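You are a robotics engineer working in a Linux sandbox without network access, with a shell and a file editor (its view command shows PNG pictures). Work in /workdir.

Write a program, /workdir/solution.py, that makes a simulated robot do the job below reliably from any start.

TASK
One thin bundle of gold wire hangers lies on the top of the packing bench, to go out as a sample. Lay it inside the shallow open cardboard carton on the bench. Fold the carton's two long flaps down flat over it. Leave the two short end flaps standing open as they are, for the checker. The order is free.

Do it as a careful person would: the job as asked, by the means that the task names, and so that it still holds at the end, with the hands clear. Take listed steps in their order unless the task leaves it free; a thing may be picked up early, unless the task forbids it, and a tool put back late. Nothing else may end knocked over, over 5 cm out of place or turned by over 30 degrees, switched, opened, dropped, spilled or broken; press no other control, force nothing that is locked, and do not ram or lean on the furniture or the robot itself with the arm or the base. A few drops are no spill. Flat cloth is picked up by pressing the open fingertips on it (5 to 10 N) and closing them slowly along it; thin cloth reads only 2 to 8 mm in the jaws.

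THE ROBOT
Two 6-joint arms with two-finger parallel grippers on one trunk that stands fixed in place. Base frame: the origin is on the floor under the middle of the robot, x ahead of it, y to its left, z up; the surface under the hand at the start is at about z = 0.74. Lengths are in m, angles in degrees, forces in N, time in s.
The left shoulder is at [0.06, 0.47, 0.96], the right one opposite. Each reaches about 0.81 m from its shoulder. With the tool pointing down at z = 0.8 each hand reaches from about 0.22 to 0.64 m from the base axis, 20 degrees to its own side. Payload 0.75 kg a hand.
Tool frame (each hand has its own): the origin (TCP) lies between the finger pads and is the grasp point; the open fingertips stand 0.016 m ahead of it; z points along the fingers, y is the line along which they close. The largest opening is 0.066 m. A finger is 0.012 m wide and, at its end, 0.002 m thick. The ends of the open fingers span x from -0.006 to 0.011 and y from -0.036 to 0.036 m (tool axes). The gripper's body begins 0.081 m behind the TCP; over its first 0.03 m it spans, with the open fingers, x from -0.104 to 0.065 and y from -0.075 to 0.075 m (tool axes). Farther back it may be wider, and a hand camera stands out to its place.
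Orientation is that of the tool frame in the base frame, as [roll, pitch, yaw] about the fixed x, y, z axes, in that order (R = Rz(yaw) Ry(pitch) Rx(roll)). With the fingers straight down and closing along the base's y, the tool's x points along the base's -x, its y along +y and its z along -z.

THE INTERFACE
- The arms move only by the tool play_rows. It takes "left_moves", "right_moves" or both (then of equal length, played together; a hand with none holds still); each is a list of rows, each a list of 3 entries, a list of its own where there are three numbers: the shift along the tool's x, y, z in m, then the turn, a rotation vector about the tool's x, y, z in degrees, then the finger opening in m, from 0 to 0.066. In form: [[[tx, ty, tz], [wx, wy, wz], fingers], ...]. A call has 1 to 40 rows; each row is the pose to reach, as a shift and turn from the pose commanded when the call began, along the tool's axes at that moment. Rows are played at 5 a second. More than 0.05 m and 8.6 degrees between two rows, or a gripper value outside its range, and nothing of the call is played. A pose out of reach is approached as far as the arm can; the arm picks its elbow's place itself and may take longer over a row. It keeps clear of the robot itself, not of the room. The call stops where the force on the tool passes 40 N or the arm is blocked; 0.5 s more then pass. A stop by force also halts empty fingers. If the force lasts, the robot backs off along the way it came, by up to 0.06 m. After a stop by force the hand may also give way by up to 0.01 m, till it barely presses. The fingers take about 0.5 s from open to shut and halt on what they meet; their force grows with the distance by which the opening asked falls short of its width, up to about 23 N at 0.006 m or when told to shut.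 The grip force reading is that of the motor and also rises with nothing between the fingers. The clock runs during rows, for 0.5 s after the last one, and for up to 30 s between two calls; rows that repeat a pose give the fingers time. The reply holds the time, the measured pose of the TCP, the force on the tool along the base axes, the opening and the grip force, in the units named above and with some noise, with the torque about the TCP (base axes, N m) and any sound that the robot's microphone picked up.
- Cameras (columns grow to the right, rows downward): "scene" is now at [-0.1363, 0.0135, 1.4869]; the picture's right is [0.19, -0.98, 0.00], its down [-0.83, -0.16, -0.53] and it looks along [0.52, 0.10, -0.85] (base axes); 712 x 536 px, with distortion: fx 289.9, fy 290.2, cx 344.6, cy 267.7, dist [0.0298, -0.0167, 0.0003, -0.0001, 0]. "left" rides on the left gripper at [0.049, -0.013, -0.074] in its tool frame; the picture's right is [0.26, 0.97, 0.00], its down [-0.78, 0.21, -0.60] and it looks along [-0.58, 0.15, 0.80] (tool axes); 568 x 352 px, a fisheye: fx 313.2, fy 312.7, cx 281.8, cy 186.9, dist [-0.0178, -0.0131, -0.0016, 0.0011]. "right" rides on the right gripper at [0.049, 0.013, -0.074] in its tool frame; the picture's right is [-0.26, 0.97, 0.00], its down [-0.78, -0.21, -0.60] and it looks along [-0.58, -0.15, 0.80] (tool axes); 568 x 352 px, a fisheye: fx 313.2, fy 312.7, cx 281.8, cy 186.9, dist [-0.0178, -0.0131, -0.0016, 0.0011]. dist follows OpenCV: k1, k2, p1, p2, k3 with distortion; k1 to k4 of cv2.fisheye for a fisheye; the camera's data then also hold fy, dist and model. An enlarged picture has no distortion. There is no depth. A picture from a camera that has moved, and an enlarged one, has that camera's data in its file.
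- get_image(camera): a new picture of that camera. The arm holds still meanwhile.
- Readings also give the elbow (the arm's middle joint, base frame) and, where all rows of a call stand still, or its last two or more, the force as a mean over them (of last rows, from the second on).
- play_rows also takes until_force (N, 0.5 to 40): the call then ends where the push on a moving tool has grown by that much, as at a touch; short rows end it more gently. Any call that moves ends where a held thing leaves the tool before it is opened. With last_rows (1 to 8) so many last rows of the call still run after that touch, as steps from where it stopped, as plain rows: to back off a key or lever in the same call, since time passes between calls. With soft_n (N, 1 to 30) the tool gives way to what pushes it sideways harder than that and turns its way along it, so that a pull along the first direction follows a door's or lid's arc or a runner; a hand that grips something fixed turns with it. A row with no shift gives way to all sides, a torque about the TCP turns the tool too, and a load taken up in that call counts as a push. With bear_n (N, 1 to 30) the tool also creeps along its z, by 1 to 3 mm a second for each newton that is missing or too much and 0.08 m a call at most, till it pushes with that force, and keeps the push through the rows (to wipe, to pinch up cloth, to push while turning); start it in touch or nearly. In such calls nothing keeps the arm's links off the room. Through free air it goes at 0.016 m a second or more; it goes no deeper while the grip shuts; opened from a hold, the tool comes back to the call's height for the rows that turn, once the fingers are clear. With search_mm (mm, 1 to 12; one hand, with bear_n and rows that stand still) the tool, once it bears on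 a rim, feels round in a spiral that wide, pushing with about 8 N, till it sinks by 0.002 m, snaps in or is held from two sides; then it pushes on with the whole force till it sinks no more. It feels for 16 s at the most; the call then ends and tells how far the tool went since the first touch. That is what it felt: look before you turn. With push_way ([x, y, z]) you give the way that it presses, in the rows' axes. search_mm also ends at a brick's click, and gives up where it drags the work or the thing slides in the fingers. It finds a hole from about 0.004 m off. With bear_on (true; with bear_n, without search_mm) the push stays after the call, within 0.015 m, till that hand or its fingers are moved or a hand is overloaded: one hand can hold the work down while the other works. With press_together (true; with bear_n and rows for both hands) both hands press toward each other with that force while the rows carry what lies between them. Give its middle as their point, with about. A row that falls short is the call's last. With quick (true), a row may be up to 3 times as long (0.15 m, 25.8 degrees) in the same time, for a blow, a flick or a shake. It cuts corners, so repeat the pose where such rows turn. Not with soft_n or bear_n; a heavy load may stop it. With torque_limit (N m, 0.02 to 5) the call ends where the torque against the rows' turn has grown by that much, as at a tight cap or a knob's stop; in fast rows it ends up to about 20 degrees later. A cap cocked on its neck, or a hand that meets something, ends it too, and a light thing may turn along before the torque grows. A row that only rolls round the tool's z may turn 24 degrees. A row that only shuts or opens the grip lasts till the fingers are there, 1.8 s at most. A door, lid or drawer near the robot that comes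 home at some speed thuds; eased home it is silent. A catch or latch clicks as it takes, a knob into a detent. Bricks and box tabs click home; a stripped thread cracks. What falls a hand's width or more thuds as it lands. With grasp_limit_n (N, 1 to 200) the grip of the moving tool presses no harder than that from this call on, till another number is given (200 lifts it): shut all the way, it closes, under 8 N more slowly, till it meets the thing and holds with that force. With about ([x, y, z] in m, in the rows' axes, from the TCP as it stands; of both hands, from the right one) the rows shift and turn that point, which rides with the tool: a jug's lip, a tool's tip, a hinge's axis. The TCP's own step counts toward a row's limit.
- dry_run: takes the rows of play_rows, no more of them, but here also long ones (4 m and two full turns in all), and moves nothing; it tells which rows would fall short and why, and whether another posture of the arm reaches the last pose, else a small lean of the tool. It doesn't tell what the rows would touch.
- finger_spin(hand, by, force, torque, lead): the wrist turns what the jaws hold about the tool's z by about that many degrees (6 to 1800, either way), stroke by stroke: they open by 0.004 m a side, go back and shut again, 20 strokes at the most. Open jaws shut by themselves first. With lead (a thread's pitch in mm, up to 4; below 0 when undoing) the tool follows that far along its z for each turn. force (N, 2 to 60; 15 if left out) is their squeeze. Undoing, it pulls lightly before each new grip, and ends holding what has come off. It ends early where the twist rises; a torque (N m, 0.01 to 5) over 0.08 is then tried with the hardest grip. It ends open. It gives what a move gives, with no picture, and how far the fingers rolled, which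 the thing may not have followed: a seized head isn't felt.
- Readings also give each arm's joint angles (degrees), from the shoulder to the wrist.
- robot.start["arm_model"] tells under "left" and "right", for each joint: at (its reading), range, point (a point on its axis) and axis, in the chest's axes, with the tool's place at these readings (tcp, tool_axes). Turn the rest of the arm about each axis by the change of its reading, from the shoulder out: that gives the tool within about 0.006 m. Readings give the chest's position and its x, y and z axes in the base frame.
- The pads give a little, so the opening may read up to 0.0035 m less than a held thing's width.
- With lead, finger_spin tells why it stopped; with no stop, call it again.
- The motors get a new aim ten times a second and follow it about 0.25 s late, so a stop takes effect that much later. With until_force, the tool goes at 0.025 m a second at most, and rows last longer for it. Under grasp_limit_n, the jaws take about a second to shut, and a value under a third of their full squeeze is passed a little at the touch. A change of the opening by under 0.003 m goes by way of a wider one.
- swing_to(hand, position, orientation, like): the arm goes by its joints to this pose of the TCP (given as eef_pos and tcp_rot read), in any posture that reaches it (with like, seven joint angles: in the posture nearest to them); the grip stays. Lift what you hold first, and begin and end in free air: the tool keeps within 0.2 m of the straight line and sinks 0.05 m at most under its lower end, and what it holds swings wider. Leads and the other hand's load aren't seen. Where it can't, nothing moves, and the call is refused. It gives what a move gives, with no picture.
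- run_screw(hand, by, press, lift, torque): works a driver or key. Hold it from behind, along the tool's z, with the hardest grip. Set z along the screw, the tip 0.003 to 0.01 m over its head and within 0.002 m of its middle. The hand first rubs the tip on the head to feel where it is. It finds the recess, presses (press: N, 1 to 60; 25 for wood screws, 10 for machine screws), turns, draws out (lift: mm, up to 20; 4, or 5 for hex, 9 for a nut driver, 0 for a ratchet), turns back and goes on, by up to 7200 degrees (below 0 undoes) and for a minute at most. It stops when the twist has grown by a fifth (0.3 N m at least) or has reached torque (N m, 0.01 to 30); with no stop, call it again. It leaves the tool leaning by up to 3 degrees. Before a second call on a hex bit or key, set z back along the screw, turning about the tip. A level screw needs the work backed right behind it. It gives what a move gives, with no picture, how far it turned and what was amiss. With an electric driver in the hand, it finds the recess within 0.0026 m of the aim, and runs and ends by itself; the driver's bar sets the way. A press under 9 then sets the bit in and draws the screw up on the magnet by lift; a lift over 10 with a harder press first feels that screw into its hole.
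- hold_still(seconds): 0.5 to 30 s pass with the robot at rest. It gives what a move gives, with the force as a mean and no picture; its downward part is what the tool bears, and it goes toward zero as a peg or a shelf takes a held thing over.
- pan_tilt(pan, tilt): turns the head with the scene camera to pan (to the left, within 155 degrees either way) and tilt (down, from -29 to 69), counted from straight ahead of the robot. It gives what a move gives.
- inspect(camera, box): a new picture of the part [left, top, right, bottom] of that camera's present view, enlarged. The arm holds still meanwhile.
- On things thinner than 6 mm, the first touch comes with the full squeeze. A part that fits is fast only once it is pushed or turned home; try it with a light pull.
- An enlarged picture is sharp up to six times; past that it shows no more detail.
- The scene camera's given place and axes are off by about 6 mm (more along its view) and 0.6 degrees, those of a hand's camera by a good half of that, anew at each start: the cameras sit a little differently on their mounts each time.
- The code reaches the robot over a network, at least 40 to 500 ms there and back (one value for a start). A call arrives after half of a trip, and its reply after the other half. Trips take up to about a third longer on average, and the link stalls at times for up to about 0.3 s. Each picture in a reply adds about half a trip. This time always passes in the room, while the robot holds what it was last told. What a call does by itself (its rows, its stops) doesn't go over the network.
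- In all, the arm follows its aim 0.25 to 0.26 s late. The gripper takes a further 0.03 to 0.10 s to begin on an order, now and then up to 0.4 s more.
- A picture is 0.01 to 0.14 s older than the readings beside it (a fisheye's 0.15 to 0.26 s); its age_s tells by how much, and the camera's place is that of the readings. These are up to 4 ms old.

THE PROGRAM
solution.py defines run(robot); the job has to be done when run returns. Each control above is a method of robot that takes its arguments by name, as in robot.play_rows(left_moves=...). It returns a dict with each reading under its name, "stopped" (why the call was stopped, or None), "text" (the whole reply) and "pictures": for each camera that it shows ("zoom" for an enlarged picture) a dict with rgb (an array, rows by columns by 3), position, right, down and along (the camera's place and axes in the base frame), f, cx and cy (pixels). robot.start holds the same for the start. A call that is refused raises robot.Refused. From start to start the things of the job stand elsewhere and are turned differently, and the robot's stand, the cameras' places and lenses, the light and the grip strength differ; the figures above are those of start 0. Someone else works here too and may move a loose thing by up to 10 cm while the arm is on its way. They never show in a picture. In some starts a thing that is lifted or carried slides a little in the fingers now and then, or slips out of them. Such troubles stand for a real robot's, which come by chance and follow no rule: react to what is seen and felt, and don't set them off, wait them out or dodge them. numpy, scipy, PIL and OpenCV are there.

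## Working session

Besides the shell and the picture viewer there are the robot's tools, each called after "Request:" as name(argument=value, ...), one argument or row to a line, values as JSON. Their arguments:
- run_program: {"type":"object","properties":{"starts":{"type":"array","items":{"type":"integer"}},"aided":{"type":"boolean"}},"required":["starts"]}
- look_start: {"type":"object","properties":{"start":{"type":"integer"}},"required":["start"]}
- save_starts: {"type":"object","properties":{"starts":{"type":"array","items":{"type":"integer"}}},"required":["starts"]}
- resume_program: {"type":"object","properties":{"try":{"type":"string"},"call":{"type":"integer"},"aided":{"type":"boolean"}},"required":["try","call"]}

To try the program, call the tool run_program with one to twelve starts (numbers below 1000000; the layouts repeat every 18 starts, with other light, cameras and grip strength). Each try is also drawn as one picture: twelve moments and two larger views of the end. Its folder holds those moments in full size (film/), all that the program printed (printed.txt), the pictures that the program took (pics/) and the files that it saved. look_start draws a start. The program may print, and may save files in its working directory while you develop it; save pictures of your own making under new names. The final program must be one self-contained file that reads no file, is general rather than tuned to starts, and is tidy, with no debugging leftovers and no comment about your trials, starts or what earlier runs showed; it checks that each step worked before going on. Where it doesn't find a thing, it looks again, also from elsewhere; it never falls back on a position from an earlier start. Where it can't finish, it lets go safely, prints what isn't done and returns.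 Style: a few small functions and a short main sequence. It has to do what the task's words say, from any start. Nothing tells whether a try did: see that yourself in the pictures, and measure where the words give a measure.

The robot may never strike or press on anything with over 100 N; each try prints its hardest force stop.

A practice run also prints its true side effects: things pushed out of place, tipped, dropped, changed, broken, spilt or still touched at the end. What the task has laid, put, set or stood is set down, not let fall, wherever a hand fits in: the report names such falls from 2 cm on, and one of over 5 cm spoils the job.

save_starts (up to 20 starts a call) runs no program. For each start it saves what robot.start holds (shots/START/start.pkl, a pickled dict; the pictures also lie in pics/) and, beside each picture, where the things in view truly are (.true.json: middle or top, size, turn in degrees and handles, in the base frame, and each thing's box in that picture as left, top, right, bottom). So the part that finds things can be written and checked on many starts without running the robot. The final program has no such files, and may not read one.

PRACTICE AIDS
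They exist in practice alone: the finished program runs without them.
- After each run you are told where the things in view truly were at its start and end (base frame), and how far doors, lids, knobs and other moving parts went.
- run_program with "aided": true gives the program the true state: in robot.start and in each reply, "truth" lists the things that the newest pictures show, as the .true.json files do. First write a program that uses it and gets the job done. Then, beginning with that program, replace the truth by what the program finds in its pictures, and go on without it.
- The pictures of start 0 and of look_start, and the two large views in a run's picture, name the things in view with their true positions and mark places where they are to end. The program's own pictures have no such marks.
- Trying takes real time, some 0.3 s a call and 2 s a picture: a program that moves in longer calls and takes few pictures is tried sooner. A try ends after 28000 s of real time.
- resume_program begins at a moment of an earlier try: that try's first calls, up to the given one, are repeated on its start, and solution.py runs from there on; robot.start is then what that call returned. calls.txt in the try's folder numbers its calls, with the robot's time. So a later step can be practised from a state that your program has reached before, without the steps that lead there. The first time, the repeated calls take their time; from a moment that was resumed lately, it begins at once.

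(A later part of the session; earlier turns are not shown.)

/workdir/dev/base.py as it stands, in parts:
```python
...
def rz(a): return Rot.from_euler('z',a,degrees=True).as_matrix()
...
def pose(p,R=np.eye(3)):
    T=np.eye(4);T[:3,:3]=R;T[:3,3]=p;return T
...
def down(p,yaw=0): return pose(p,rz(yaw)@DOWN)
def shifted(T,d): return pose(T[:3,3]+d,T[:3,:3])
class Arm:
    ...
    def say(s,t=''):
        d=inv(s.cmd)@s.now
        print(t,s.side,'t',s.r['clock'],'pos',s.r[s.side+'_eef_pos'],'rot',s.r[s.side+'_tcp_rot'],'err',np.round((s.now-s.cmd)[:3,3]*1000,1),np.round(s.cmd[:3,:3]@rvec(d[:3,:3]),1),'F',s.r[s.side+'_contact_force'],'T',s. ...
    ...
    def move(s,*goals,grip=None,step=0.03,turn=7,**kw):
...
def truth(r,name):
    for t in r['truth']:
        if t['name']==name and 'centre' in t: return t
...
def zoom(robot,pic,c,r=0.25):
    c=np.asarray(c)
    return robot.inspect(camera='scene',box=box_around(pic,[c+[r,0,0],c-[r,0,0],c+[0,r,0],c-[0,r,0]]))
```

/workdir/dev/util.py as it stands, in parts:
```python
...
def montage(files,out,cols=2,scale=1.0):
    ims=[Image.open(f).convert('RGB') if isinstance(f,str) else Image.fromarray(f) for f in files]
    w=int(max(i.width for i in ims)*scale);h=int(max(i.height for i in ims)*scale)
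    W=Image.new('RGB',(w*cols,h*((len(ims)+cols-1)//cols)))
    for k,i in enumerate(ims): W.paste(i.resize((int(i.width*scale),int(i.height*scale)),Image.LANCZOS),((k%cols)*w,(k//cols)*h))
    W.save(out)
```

```bash
cd /workdir; cat runs/003_start0/printed.txt | sed "s/'name': 'thin hanger bundle', //; s/'size': \[0.395, 0.194, 0.027\], //"; ls runs/003_start0/pics; cd dev; python3 -c "
from util import *
f=sorted(glob.glob('../runs/003_start0/pics/*zoom.png')); montage(f,'/tmp/a.png',3,0.75)"
```

```text
base {'centre': [0.378, 0.503, 0.754], 'yaw': -90.0, 'tilt': 0, 'foot_top_z': [0.74, 0.768], 'handles': [[0.285, 0.503, 0.756]]}
above left t 4.6 pos [0.288, 0.5004, 0.8151] rot [179.3, 0.8, 90.0] err [ 3.  -2.6  5.1] [-0.8 -0.7  0. ] F [2.2, -1.0, 5.0] T [0.02, 0.22, -0.03] w 0.0501 0.0 q [-8.4, -0.6, 0.0, 145.7, 1.5, 34.4, -99.7] 
settled left t 6.7 pos [0.2851, 0.503, 0.8087] rot [-179.9, 0.0, 90.1] err [ 3.6 -2.7  2.7] [-0.8 -0.6  0.2] F [-0.3, 0.6, 4.4] T [-0.1, 0.03, 0.05] w 0.0501 0.1 q [-8.3, 0.6, 0.0, 146.1, -0.1, 33.3, -98.2] 
down left t 9.2 pos [0.286, 0.5018, 0.7584] rot [-179.8, 0.0, 90.0] err [ 4.5 -3.9  2.4] [-0.8 -0.5  0.1] F [1.6, 0.6, 7.2] T [-0.08, 0.28, 0.07] w 0.0501 0.1 q [-8.0, 12.8, 0.0, 146.8, -0.2, 20.5, -97.9] 
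shut left t 11.8 pos [0.2864, 0.5018, 0.7575] rot [179.9, 0.0, 90.6] err [ 4.9 -3.9  1.5] [-0.8 -0.8  0.7] F [-1.6, -0.3, 5.2] T [0.2, 0.0, 0.08] w 0.0072 23.6 q [-8.0, 12.9, 0.0, 146.9, -0.1, 20.1, -97.4] 
{'centre': [0.38, 0.503, 0.754], 'yaw': -90.0, 'tilt': 0, 'foot_top_z': [0.74, 0.768], 'handles': [[0.286, 0.503, 0.756]]}
lift3 left t 14.0 pos [0.2776, 0.5019, 0.7792] rot [-177.9, 0.2, 89.9] err [-3.9 -3.8 -6.8] [-1.   1.4  0. ] F [7.3, -0.1, -19.3] T [0.11, 0.09, -0.04] w 0.008 22.5 q [-8.2, 7.5, 0.0, 147.0, -0.2, 27.6, -98.1] 
{'centre': [0.37, 0.5, 0.764], 'yaw': -93.0, 'tilt': 6, 'foot_top_z': [0.74, 0.788], 'handles': [[0.278, 0.504, 0.777]]}
lift left t 15.8 pos [0.2739, 0.5021, 0.8669] rot [-177.3, 0.3, 90.0] err [-7.6 -3.6 -9.1] [-1.1  2.   0.1] F [0.8, -0.6, -17.1] T [0.09, 0.22, -0.03] w 0.0086 22.9 q [-8.4, -10.9, 0.0, 142.6, -0.2, 51.0, -98.4] 
{'centre': [0.366, 0.503, 0.845], 'yaw': -92.0, 'tilt': 10, 'foot_top_z': [0.814, 0.876], 'handles': [[0.274, 0.507, 0.863]]}
held left t 19.6 pos [0.2747, 0.5023, 0.8685] rot [-177.4, 0.3, 90.0] err [-6.8 -3.4 -7.5] [-1.1  1.9  0.1] F [3.8, 0.5, -16.7] T [0.06, 0.19, -0.07] w 0.0086 23.0 q [-8.4, -11.1, 0.0, 142.4, -0.2, 51.4, -98.4] 
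{'centre': [0.367, 0.503, 0.847], 'yaw': -92.0, 'tilt': 10, 'foot_top_z': [0.816, 0.878], 'handles': [[0.275, 0.507, 0.865]]}
set left t 23.1 pos [0.283, 0.5016, 0.7587] rot [-179.5, 0.1, 90.2] err [ 1.5 -4.1  2.7] [-0.9 -0.2  0.3] F [-4.4, 2.1, 18.4] T [-0.09, 0.58, 0.13] w 0.007 23.0 q [-8.0, 12.5, 0.0, 147.2, -0.1, 20.8, -97.8] 
shoulder {'centre': [0.376, 0.499, 0.754], 'yaw': -93.0, 'tilt': 0, 'foot_top_z': [0.74, 0.768], 'handles': [[0.282, 0.503, 0.756]]}
above left t 33.0 pos [0.3748, 0.4564, 0.8157] rot [-179.2, -0.3, -118.1] err [ 3.  -0.8  5.7] [-0.6 -0.6 -0.1] F [2.7, 0.1, 5.3] T [0.02, 0.26, -0.04] w 0.0499 0.0 q [2.1, 11.3, 0.0, 128.0, 1.0, 40.2, 63.2] 
settled left t 35.2 pos [0.3715, 0.4562, 0.8077] rot [180.0, 0.2, -117.9] err [ 3.1 -1.8  2.8] [-0.7 -1.   0. ] F [-3.4, 0.4, 2.7] T [-0.03, -0.32, 0.04] w 0.0499 0.2 q [2.6, 12.4, 0.0, 128.5, -0.2, 39.1, 64.8] 
down left t 37.8 pos [0.3721, 0.4551, 0.7593] rot [179.9, 0.0, -117.8] err [ 3.7 -2.9  4.4] [-0.9 -0.8  0.1] F [3.3, 0.2, 6.1] T [-0.04, 0.28, 0.02] w 0.0499 0.1 q [2.7, 20.9, 0.0, 129.0, -0.1, 30.2, 64.9] 
shut left t 40.1 pos [0.3714, 0.455, 0.7588] rot [179.7, -0.1, -117.1] err [ 3.  -3.   3.9] [-0.9 -0.6  0.8] F [-2.8, 1.4, 5.7] T [0.18, -0.13, 0.12] w 0.007 23.1 q [2.8, 21.1, 0.0, 129.1, -0.1, 30.2, 65.7] 
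{'centre': [0.377, 0.498, 0.754], 'yaw': -93.0, 'tilt': 0, 'foot_top_z': [0.74, 0.768], 'handles': [[0.284, 0.502, 0.756]]}
lift3 left t 42.2 pos [0.3627, 0.4555, 0.7748] rot [177.6, -1.1, -117.4] err [ -5.7  -2.5 -10.1] [-0.8  1.8  0.5] F [4.9, 0.2, -17.3] T [-0.2, -0.54, 0.01] w 0.0079 22.8 q [2.8, 18.2, 0.0, 129.1, 0.0, 35.4, 65.3] 
{'centre': [0.37, 0.499, 0.768], 'yaw': -95.0, 'tilt': 5, 'foot_top_z': [0.74, 0.796], 'handles': [[0.277, 0.507, 0.763]]}
lift left t 44.1 pos [0.3618, 0.4563, 0.8617] rot [177.2, -1.3, -117.7] err [ -6.6  -1.7 -13.2] [-0.8  2.2  0.2] F [0.4, -0.8, -17.6] T [-0.28, -0.55, 0.0] w 0.0085 23.4 q [2.6, 4.5, 0.0, 125.5, 0.1, 53.0, 64.8] 
{'centre': [0.369, 0.501, 0.853], 'yaw': -96.0, 'tilt': 8, 'foot_top_z': [0.815, 0.891], 'handles': [[0.277, 0.51, 0.843]]}
held left t 47.9 pos [0.3625, 0.4564, 0.8633] rot [177.4, -1.3, -117.6] err [ -5.9  -1.6 -11.6] [-0.9  2.   0.3] F [1.1, -0.7, -17.2] T [-0.31, -0.59, 0.01] w 0.0085 23.1 q [2.5, 4.4, 0.0, 125.3, 0.1, 53.2, 64.8] 
{'centre': [0.37, 0.501, 0.855], 'yaw': -96.0, 'tilt': 8, 'foot_top_z': [0.816, 0.893], 'handles': [[0.277, 0.51, 0.845]]}
set left t 51.3 pos [0.37, 0.4544, 0.76] rot [179.5, -0.2, -117.9] err [ 1.6 -3.6  5.1] [-0.9 -0.3  0. ] F [-0.1, 1.1, 12.2] T [-0.05, 0.58, 0.07] w 0.0071 23.4 q [2.9, 20.8, 0.0, 129.2, 0.0, 30.6, 64.9] 
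neck {'centre': [0.378, 0.497, 0.754], 'yaw': -96.0, 'tilt': 0, 'foot_top_z': [0.74, 0.768], 'handles': [[0.285, 0.507, 0.756]]}
above left t 59.0 pos [0.4157, 0.4914, 0.8152] rot [-179.4, 0.6, 174.2] err [ 2.9 -1.9  5.2] [-0.7 -0.5  0.2] F [2.8, -0.9, 5.4] T [0.05, 0.26, -0.09] w 0.0496 0.2 q [-3.8, 17.1, 0.0, 118.5, 1.0, 43.9, -10.4] 
settled left t 61.1 pos [0.4126, 0.4937, 0.809] rot [179.9, 0.0, 174.3] err [ 3.  -2.   3.5] [-0.9 -0.7  0.3] F [-2.2, 1.3, 3.5] T [-0.05, -0.31, 0.03] w 0.0496 0.0 q [-3.7, 17.8, 0.0, 119.1, -0.2, 43.2, -9.4] 
down left t 63.7 pos [0.4122, 0.4924, 0.7594] rot [179.9, -0.2, 174.3] err [ 2.6 -3.3  3.9] [-0.9 -0.5  0.3] F [3.0, 0.8, 5.3] T [-0.08, 0.27, 0.02] w 0.0496 0.1 q [-3.6, 25.4, 0.0, 119.8, -0.3, 35.0, -9.1] 
shut left t 66.0 pos [0.4117, 0.4925, 0.7584] rot [179.8, -0.2, 173.7] err [ 2.1 -3.2  2.9] [-0.8 -0.5 -0.3] F [3.6, 0.5, 7.6] T [-0.27, 0.38, -0.04] w 0.007 22.7 q [-3.5, 25.5, 0.0, 119.9, -0.4, 34.8, -9.5] 
{'centre': [0.378, 0.497, 0.754], 'yaw': -96.0, 'tilt': 0, 'foot_top_z': [0.74, 0.768], 'handles': [[0.285, 0.506, 0.756]]}
lift3 left t 68.1 pos [0.4041, 0.492, 0.7737] rot [-179.8, -2.2, 173.9] err [ -5.5  -3.7 -11.8] [-0.9  1.5 -0.1] F [7.1, -0.4, -13.8] T [-0.18, -0.47, -0.11] w 0.007 22.9 q [-3.6, 23.0, 0.0, 120.0, -0.3, 39.3, -9.5] 
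{'centre': [0.37, 0.497, 0.765], 'yaw': -95.0, 'tilt': 7, 'foot_top_z': [0.74, 0.79], 'handles': [[0.277, 0.505, 0.756]]}
lift left t 70.0 pos [0.4039, 0.4927, 0.8598] rot [-179.8, -2.7, 174.3] err [ -5.7  -3.  -15.7] [-0.9  2.   0.3] F [0.0, 0.0, -16.7] T [0.01, -0.85, 0.01] w 0.0069 23.1 q [-3.6, 11.2, 0.0, 116.5, -0.3, 55.1, -9.2] 
{'centre': [0.371, 0.498, 0.844], 'yaw': -93.0, 'tilt': 17, 'foot_top_z': [0.799, 0.889], 'handles': [[0.281, 0.504, 0.819]]}
held left t 73.8 pos [0.4047, 0.4927, 0.8613] rot [-179.8, -2.6, 174.3] err [ -4.9  -3.  -14.2] [-0.9  1.9  0.3] F [2.1, 0.1, -16.7] T [0.03, -0.83, -0.02] w 0.0069 23.1 q [-3.6, 11.1, 0.0, 116.3, -0.2, 55.2, -9.2] 
{'centre': [0.373, 0.498, 0.843], 'yaw': -93.0, 'tilt': 20, 'foot_top_z': [0.794, 0.892], 'handles': [[0.285, 0.503, 0.813]]}
set left t 77.2 pos [0.4123, 0.4925, 0.7615] rot [179.9, 0.0, 174.5] err [ 2.7 -3.2  6. ] [-0.9 -0.7  0.5] F [-1.7, 0.1, 13.3] T [-0.27, 0.29, 0.09] w 0.0071 22.7 q [-3.6, 25.0, 0.0, 119.9, -0.2, 35.2, -9.0] 
every row is in reach
 right t 83.8 pos [0.0817, -0.0994, 0.9945] rot [-178.9, 0.4, -179.9] err [ 1.7  0.6 -5.5] [-1.1 -0.4  0.1] F [1.0, 16.8, 3.7] T [-0.43, 0.08, 0.0] w 0.0659 0.1 q [86.9, 4.2, 0.0, 97.5, -0.5, 79.4, 86.8] 
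right hand would fall short: row 12, 13, 14, 15, 16, 17 (row 12: the arm would meet the robot's body; short by 0.009 m and 0.0 degrees; no clear posture reaches the last pose from here)
000_left.json
000_left.png
000_right.json
000_right.png
000_scene.json
000_scene.png
001_scene.json
001_scene.png
006_zoom.json
006_zoom.png
008_left.json
008_left.png
011_zoom.json
011_zoom.png
016_zoom.json
016_zoom.png
017_left.json
017_left.png
022_scene.json
022_scene.png
027_zoom.json
027_zoom.png
029_left.json
029_left.png
032_zoom.json
032_zoom.png
037_zoom.json
037_zoom.png
038_left.json
038_left.png
043_scene.json
043_scene.png
048_zoom.json
048_zoom.png
050_left.json
050_left.png
052_zoom.json
052_zoom.png
058_zoom.json
058_zoom.png
059_left.json
059_left.png
```

View /tmp/a.png

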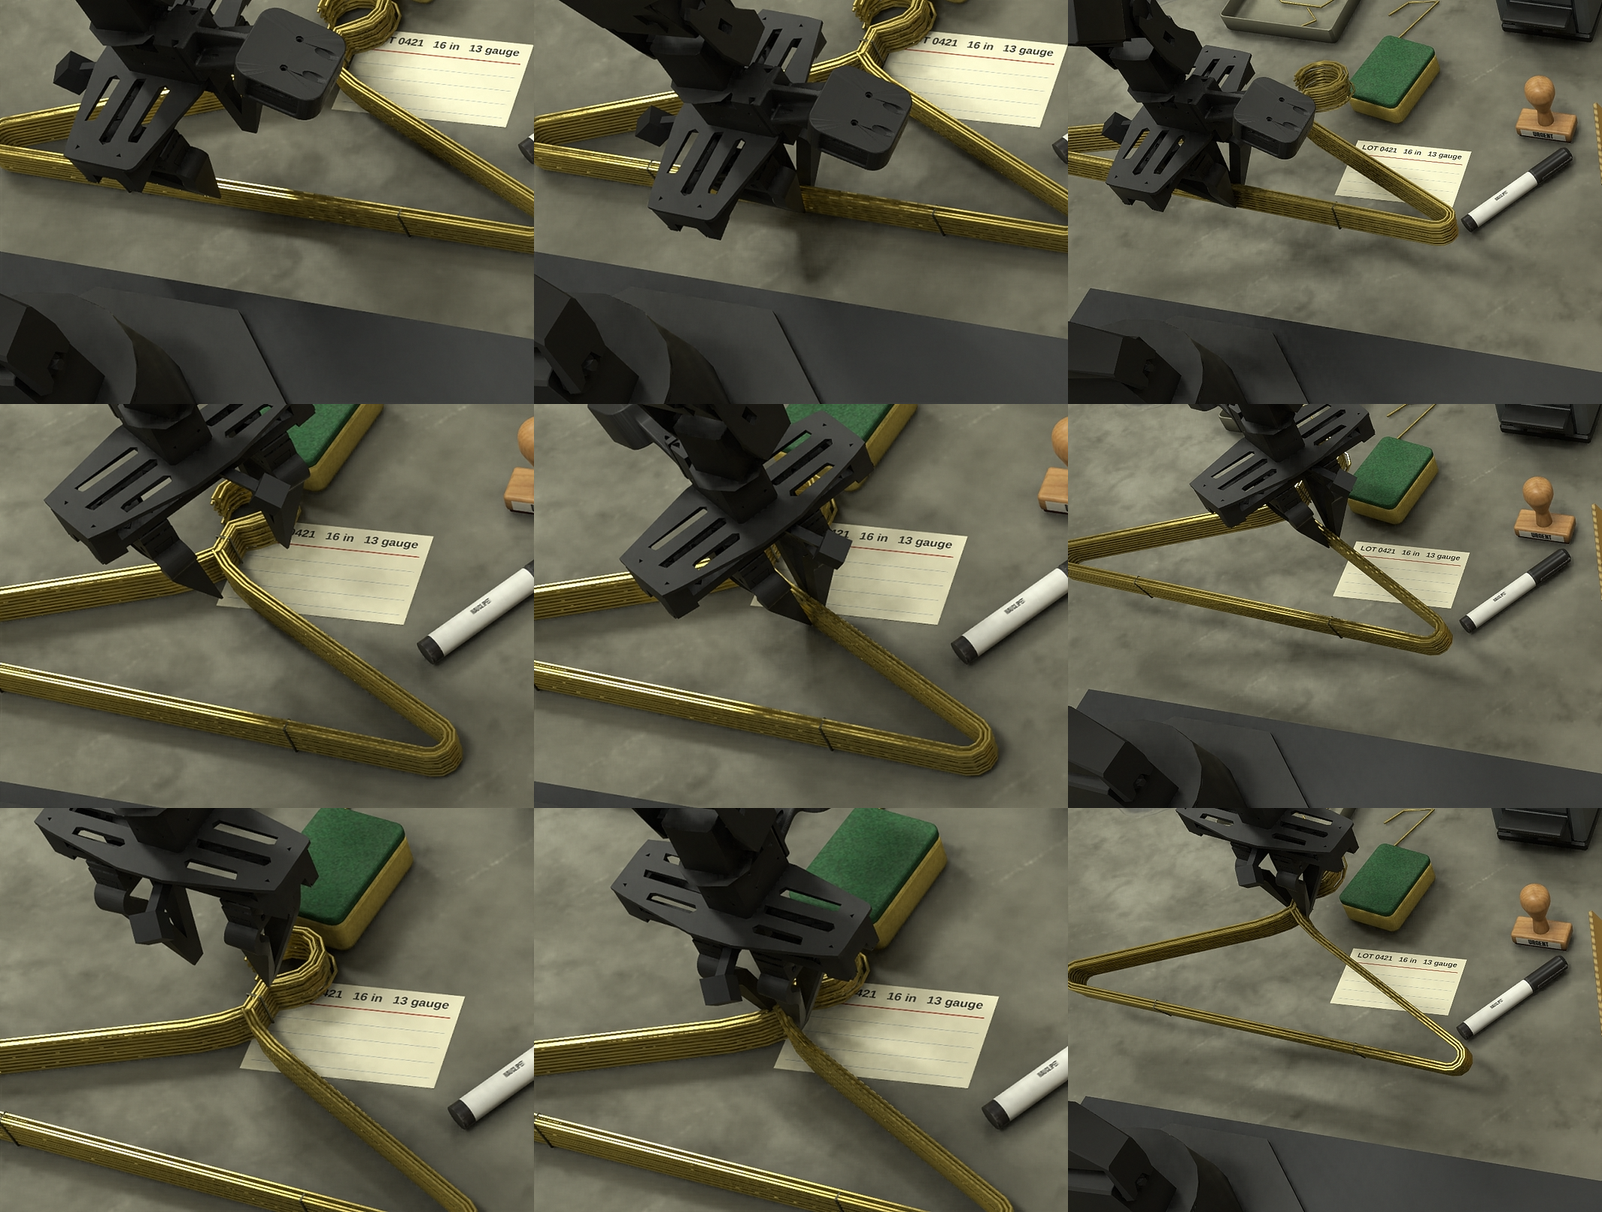

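```bash
cd /workdir/dev && cat > e2.py <<'EOF'
def flaps(r): return [(t['name'][14:19],t['now']) for t in r['truth'] if 'flap' in t['name']], truth(r,'sample carton')['centre'], truth(r,'sample carton')['yaw']
def run(robot):
    L=Arm(robot,'left');R=Arm(robot,'right');pic=robot.start['pictures']['scene']
    L.move(down([0.3,0.5,1.0]))
    c=truth(robot.start,'sample carton');C=pose([*c['centre'][:2],0.817],rz(c['yaw']))
    def at(side,ang,r,u=0.08):
        a=np.radians(ang)
        return down((C@[u,side*(0.103-r*np.sin(a)),r*np.cos(a),1])[:3]+[0,0,0.016],c['yaw']+90)
    side=-1
    R.move(shifted(at(side,-45,0.08),[0,0,0.1]),grip=0);R.move(at(side,-45,0.08));R.say();print(flaps(R.r))
    for a in (-20,0,20,40,60):
        R.move(at(side,a,0.075),step=0.015);R.say(a);print(flaps(R.r))
    zoom(robot,pic,c['centre'],0.27)
    R.move(shifted(at(side,60,0.075),[0,0,0.1]),step=0.02);print('released',flaps(R.r))
    R.r=robot.hold_still(seconds=3);print('later',flaps(R.r))
    R.move(shifted(at(side,0,0.075),[0,0,0.06]),at(side,0,0.075),at(side,30,0.07),at(side,60,0.07),step=0.02)
    for a in (80,90,100,110,120):
        R.move(at(side,a,0.07),step=0.01);R.say(a);print(flaps(R.r))
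        if a in(90,120): zoom(robot,pic,c['centre'],0.27)
        R.move(shifted(at(side,70,0.06),[0,0,0.05]),step=0.02);print('   released',flaps(R.r))
        R.r=robot.hold_still(seconds=3);print('   later',flaps(R.r))
    R.move(down([0.3,-0.3,1.1]))
    R.r=robot.hold_still(seconds=30);print('   later',flaps(R.r))
    zoom(robot,pic,c['centre'],0.27)
EOF
cat base.py e2.py > ../solution.py
```

```text
(no output)
```

Request:
run_program(
  starts=[0],
  aided=true,
)

```text
start 0: the program ran to its end; ended at 97 s after 32 calls; force stops 1, the hardest at 40 N; side effects: none; picture: runs/004_start0/film.png
truly, at the start (base frame, m): thin hanger bundle middle [0.378, 0.503, 0.754], turned -90.0 degrees; sample carton top [0.397, -0.067, 0.748], turned -72.0 degrees; sample carton back flap middle [0.503, -0.032, 0.864], turned to -10.0 degrees (shut 90.0, open 0.0); sample carton front flap middle [0.284, -0.104, 0.862], turned to -20.0 degrees (shut 90.0, open 0.0); sample carton left flap middle [0.323, 0.155, 0.853], turned to -30.0 degrees (shut 90.0, open 0.0); sample carton right flap middle [0.47, -0.289, 0.853], turned to -30.0 degrees (shut 90.0, open 0.0); marker pen middle [0.41, 0.305, 0.749], turned -35.0 degrees; sample carton middle [0.397, -0.067, 0.777], turned -72.0 degrees; rubber stamp middle [0.5, 0.3, 0.779], turned -90.0 degrees; old returns label middle [0.45, -0.46, 1.011], turned -86.0 degrees; lot card middle [0.415, 0.435, 0.74], turned -87.0 degrees; print key middle [0.659, 0.312, 0.832], slid to -0.0 (shut 0.0, open 0.003); printer power switch middle [0.658, 0.377, 0.834], slid to 0.0 (shut 0.0, open 0.016); sponge middle [0.53, 0.485, 0.756]; label printer middle [0.7, 0.34, 0.784], turned -90.0 degrees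; wire hanger middle [0.725, 0.015, 0.887], turned -90.0 degrees
truly, at the end (base frame, m): thin hanger bundle middle [0.378, 0.503, 0.754], turned -90.0 degrees; sample carton top [0.402, -0.065, 0.748], turned -72.0 degrees; sample carton back flap middle [0.508, -0.03, 0.864], turned to -10.0 degrees (shut 90.0, open 0.0); sample carton front flap middle [0.349, -0.083, 0.817], turned to 90.0 degrees (shut 90.0, open 0.0); old returns label middle [0.45, -0.46, 1.011], turned -86.0 degrees; lot card middle [0.415, 0.435, 0.74], turned -87.0 degrees; sample carton right flap middle [0.476, -0.288, 0.853], turned to -30.1 degrees (shut 90.0, open 0.0); sponge middle [0.53, 0.485, 0.756]; marker pen middle [0.41, 0.305, 0.749], turned -35.0 degrees; sealed cardboard box middle [0.548, -0.522, 0.942], turned -92.0 degrees; rubber stamp middle [0.5, 0.3, 0.779], turned -90.0 degrees; sample carton left flap middle [0.328, 0.157, 0.853], turned to -30.1 degrees (shut 90.0, open 0.0); printer power switch middle [0.658, 0.377, 0.834], slid to 0.0 (shut 0.0, open 0.016); label drawer middle [0.281, 0.68, 0.621], slid to 0.0 (shut 0.0, open 0.34); sample carton middle [0.402, -0.065, 0.777], turned -72.0 degrees; sealed cardboard box middle [0.545, -0.525, 0.807], turned -89.0 degrees
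truly, parts that move: sample carton back flap turns from 90 (shut) to 0 (open) degrees: -10 at the start, -10 to -10 on the way, -10 at the end; sample carton front flap turns from 90 (shut) to 0 (open) degrees: -20 at the start, -20 to 90.4 on the way, 90 at the end; sample carton left flap turns from 90 (shut) to 0 (open) degrees: -30 at the start, -30.1 to -30 on the way, -30.1 at the end; sample carton right flap turns from 90 (shut) to 0 (open) degrees: -30 at the start, -30.1 to -30 on the way, -30.1 at the end; print key slides from 0 (shut) to 3 (open) mm: -0 at the start, -0 to -0 on the way, -0 at the end; printer power switch slides from 0 (shut) to 16 (open) mm: 0 at the start, 0 to 0 on the way, 0 at the end; label drawer slides from 0 (shut) to 340 (open) mm: 0 at the start, 0 to 0 on the way, 0 at the end
, 2.2, 5.9] T [-0.31, 0.28, -0.01] w 0.0001 17.9 q [43.9, 29.3, 0.0, 91.0, 0.4, 59.1, 25.8] 
([('back ', -10.0), ('front', 86.1), ('right', -30.0), ('left ', -30.0)], [0.397, -0.067, 0.777], -72.0)
   released ([('back ', -10.0), ('front', 86.6), ('right', -30.0), ('left ', -30.0)], [0.397, -0.067, 0.777], -72.0)
   later ([('back ', -10.0), ('front', 86.6), ('right', -30.0), ('left ', -30.0)], [0.397, -0.067, 0.777], -72.0)
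100 right t 39.8 pos [0.3901, -0.1501, 0.8357] rot [179.3, 0.7, -162.1] err [ 0.8  3.5 14.9] [ 0.9 -0.5 -0.1] F [-4.2, -2.6, 16.1] T [-0.53, 0.47, 0.06] w 0.0001 18.1 q [44.0, 29.7, 0.0, 91.6, 0.4, 57.9, 25.8] 
([('back ', -10.0), ('front', 90.2), ('right', -30.0), ('left ', -30.0)], [0.397, -0.067, 0.777], -72.0)
   released ([('back ', -10.0), ('front', 90.0), ('right', -30.0), ('left ', -30.0)], [0.397, -0.067, 0.777], -72.0)
   later ([('back ', -10.0), ('front', 90.0), ('right', -30.0), ('left ', -30.0)], [0.397, -0.067, 0.777], -72.0)
110 right t 48.4 pos [0.3896, -0.1486, 0.8352] rot [178.9, 1.7, -162.1] err [ 3.3  6.  26.1] [ 1.6 -1.3 -0.1] F [-2.9, -1.9, 32.6] T [-0.78, 0.87, 0.04] w 0.0001 18.1 q [44.2, 29.2, 0.0, 92.6, 0.3, 56.3, 26.0] 
([('back ', -10.0), ('front', 90.4), ('right', -30.0), ('left ', -30.0)], [0.4, -0.065, 0.777], -72.0)
   released ([('back ', -10.0), ('front', 90.0), ('right', -30.1), ('left ', -30.1)], [0.398, -0.066, 0.777], -72.0)
   later ([('back ', -10.0), ('front', 90.0), ('right', -30.1), ('left ', -30.1)], [0.398, -0.066, 0.777], -72.0)
STOP stopped in row 11 (right hand): the force on the tool passed its limit at 40 N (the readings are from after the stop); the commanded pose is now the measured one
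120 right t 57.2 pos [0.3859, -0.1509, 0.8365] rot [178.9, 1.9, -162.0] err [0. 0. 0.] [ 0.  0. -0.] F [-0.5, -2.1, -0.2] T [0.08, -0.12, 0.02] w 0.0001 0.0 q [44.3, 28.3, 0.0, 93.9, 0.2, 55.6, 26.2] stopped in row 11 (right hand): the force on the tool passed its limit at 40 N (the readings are from after the stop); the commanded pose is now the measured one
([('back ', -10.0), ('front', 90.0), ('right', -30.1), ('left ', -30.1)], [0.402, -0.065, 0.777], -72.0)
   released ([('back ', -10.0), ('front', 90.0), ('right', -30.1), ('left ', -30.1)], [0.402, -0.065, 0.777], -72.0)
   later ([('back ', -10.0), ('front', 90.0), ('right', -30.1), ('left ', -30.1)], [0.402, -0.065, 0.777], -72.0)
   later ([('back ', -10.0), ('front', 90.0), ('right', -30.1), ('left ', -30.1)], [0.402, -0.065, 0.777], -72.0)
```

```bash
cd /workdir; head -26 runs/004_start0/printed.txt; cd dev; python3 -c "
from util import *
f=sorted(glob.glob('../runs/004_start0/pics/*zoom.png')); montage(f,'/tmp/a.png',2,1)"
```

```text
 right t 6.2 pos [0.272, -0.1885, 0.8976] rot [179.5, 0.7, -162.3] err [2.  3.9 8. ] [ 0.7 -0.5 -0.3] F [2.1, 2.2, 6.4] T [-0.34, 0.15, 0.05] w 0.0001 17.4 q [53.0, 6.3, 0.0, 114.6, 0.1, 58.2, 35.2] 
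([('back ', -10.0), ('front', -20.0), ('right', -30.0), ('left ', -30.0)], [0.397, -0.067, 0.777], -72.0)
-20 right t 7.7 pos [0.2972, -0.1833, 0.9061] rot [179.7, 0.3, -162.1] err [-2.2 -0.5  2.6] [ 0.4 -0.2 -0.1] F [-10.9, -11.2, -2.8] T [0.27, -0.3, 0.01] w 0.0001 18.0 q [50.3, 9.1, 0.0, 109.0, 0.2, 61.6, 32.3] 
([('back ', -10.0), ('front', -7.8), ('right', -30.0), ('left ', -30.0)], [0.397, -0.067, 0.777], -72.0)
0 right t 8.9 pos [0.3218, -0.1751, 0.9107] rot [179.7, 0.3, -162.1] err [-2.  -0.2  2.7] [ 0.4 -0.2 -0.1] F [-9.8, -11.4, -2.6] T [0.27, -0.33, 0.04] w 0.0001 18.3 q [48.3, 12.4, 0.0, 103.2, 0.2, 64.0, 30.3] 
([('back ', -10.0), ('front', 6.4), ('right', -30.0), ('left ', -30.0)], [0.397, -0.067, 0.777], -72.0)
20 right t 10.2 pos [0.3458, -0.1669, 0.9056] rot [179.7, 0.1, -162.1] err [-2.4  0.1  2.1] [ 0.3 -0.  -0.1] F [-12.6, -11.9, -2.6] T [0.29, -0.35, 0.03] w 0.0001 18.3 q [46.6, 16.7, 0.0, 98.0, 0.2, 65.1, 28.5] 
([('back ', -10.0), ('front', 22.6), ('right', -30.0), ('left ', -30.0)], [0.397, -0.067, 0.777], -72.0)
40 right t 11.4 pos [0.3674, -0.159, 0.8939] rot [179.7, 0.2, -162.1] err [-2.2  1.   3.4] [ 0.3 -0.1 -0.1] F [-12.6, -11.6, -0.7] T [0.24, -0.33, 0.01] w 0.0001 18.5 q [45.2, 21.1, 0.0, 93.5, 0.3, 65.2, 27.1] 
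([('back ', -10.0), ('front', 41.6), ('right', -30.0), ('left ', -30.0)], [0.397, -0.067, 0.777], -72.0)
60 right t 12.7 pos [0.382, -0.156, 0.874] rot [179.8, -0.3, -162.1] err [-3.5 -1.2  3.5] [ 0.1  0.3 -0.1] F [-11.8, -10.2, 0.4] T [-0.32, 0.27, -0.01] w 0.0001 18.1 q [44.1, 25.1, 0.0, 91.1, 0.3, 64.0, 26.0] 
([('back ', -10.0), ('front', 59.9), ('right', -30.0), ('left ', -30.0)], [0.397, -0.067, 0.777], -72.0)
released ([('back ', -10.0), ('front', 60.3), ('right', -30.0), ('left ', -30.0)], [0.397, -0.067, 0.777], -72.0)
later ([('back ', -10.0), ('front', 60.3), ('right', -30.0), ('left ', -30.0)], [0.397, -0.067, 0.777], -72.0)
80 right t 23.5 pos [0.3863, -0.153, 0.849] rot [179.8, -0.3, -162.2] err [-3.   0.6  3.8] [ 0.1  0.3 -0.2] F [-12.1, -10.9, 2.7] T [-0.34, 0.28, -0.03] w 0.0001 18.4 q [44.0, 28.2, 0.0, 91.3, 0.4, 60.7, 26.0] 
([('back ', -10.0), ('front', 79.6), ('right', -30.0), ('left ', -30.0)], [0.397, -0.067, 0.777], -72.0)
   released ([('back ', -10.0), ('front', 79.8), ('right', -30.0), ('left ', -30.0)], [0.397, -0.067, 0.777], -72.0)
   later ([('back ', -10.0), ('front', 79.8), ('right', -30.0), ('left ', -30.0)], [0.397, -0.067, 0.777], -72.0)
90 right t 31.2 pos [0.3909, -0.1501, 0.8412] rot [179.5, 0.5, -162.1] err [0.6 3.2 8.2] [ 0.6 -0.3 -0.1] F [2.2, 2.2, 5.9] T [-0.31, 0.28, -0.01] w 0.0001 17.9 q [43.9, 29.3, 0.0, 91.0, 0.4, 59.1, 25.8] 
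([('back ', -10.0), ('front', 86.1), ('right', -30.0), ('left ', -30.0)], [0.397, -0.067, 0.777], -72.0)
   released ([('back ', -10.0), ('front', 86.6), ('right', -30.0), ('left ', -30.0)], [0.397, -0.067, 0.777], -72.0)
   later ([('back ', -10.0), ('front', 86.6), ('right', -30.0), ('left ', -30.0)], [0.397, -0.067, 0.777], -72.0)
100 right t 39.8 pos [0.3901, -0.1501, 0.8357] rot [179.3, 0.7, -162.1] err [ 0.8  3.5 14.9] [ 0.9 -0.5 -0.1] F [-4.2, -2.6, 16.1] T [-0.53, 0.47, 0.06] w 0.0001 18.1 q [44.0, 29.7, 0.0, 91.6, 0.4, 57.9, 25.8] 
([('back ', -10.0), ('front', 90.2), ('right', -30.0), ('left ', -30.0)], [0.397, -0.067, 0.777], -72.0)
   released ([('back ', -10.0), ('front', 90.0), ('right', -30.0), ('left ', -30.0)], [0.397, -0.067, 0.777], -72.0)
   later ([('back ', -10.0), ('front', 90.0), ('right', -30.0), ('left ', -30.0)], [0.397, -0.067, 0.777], -72.0)
```

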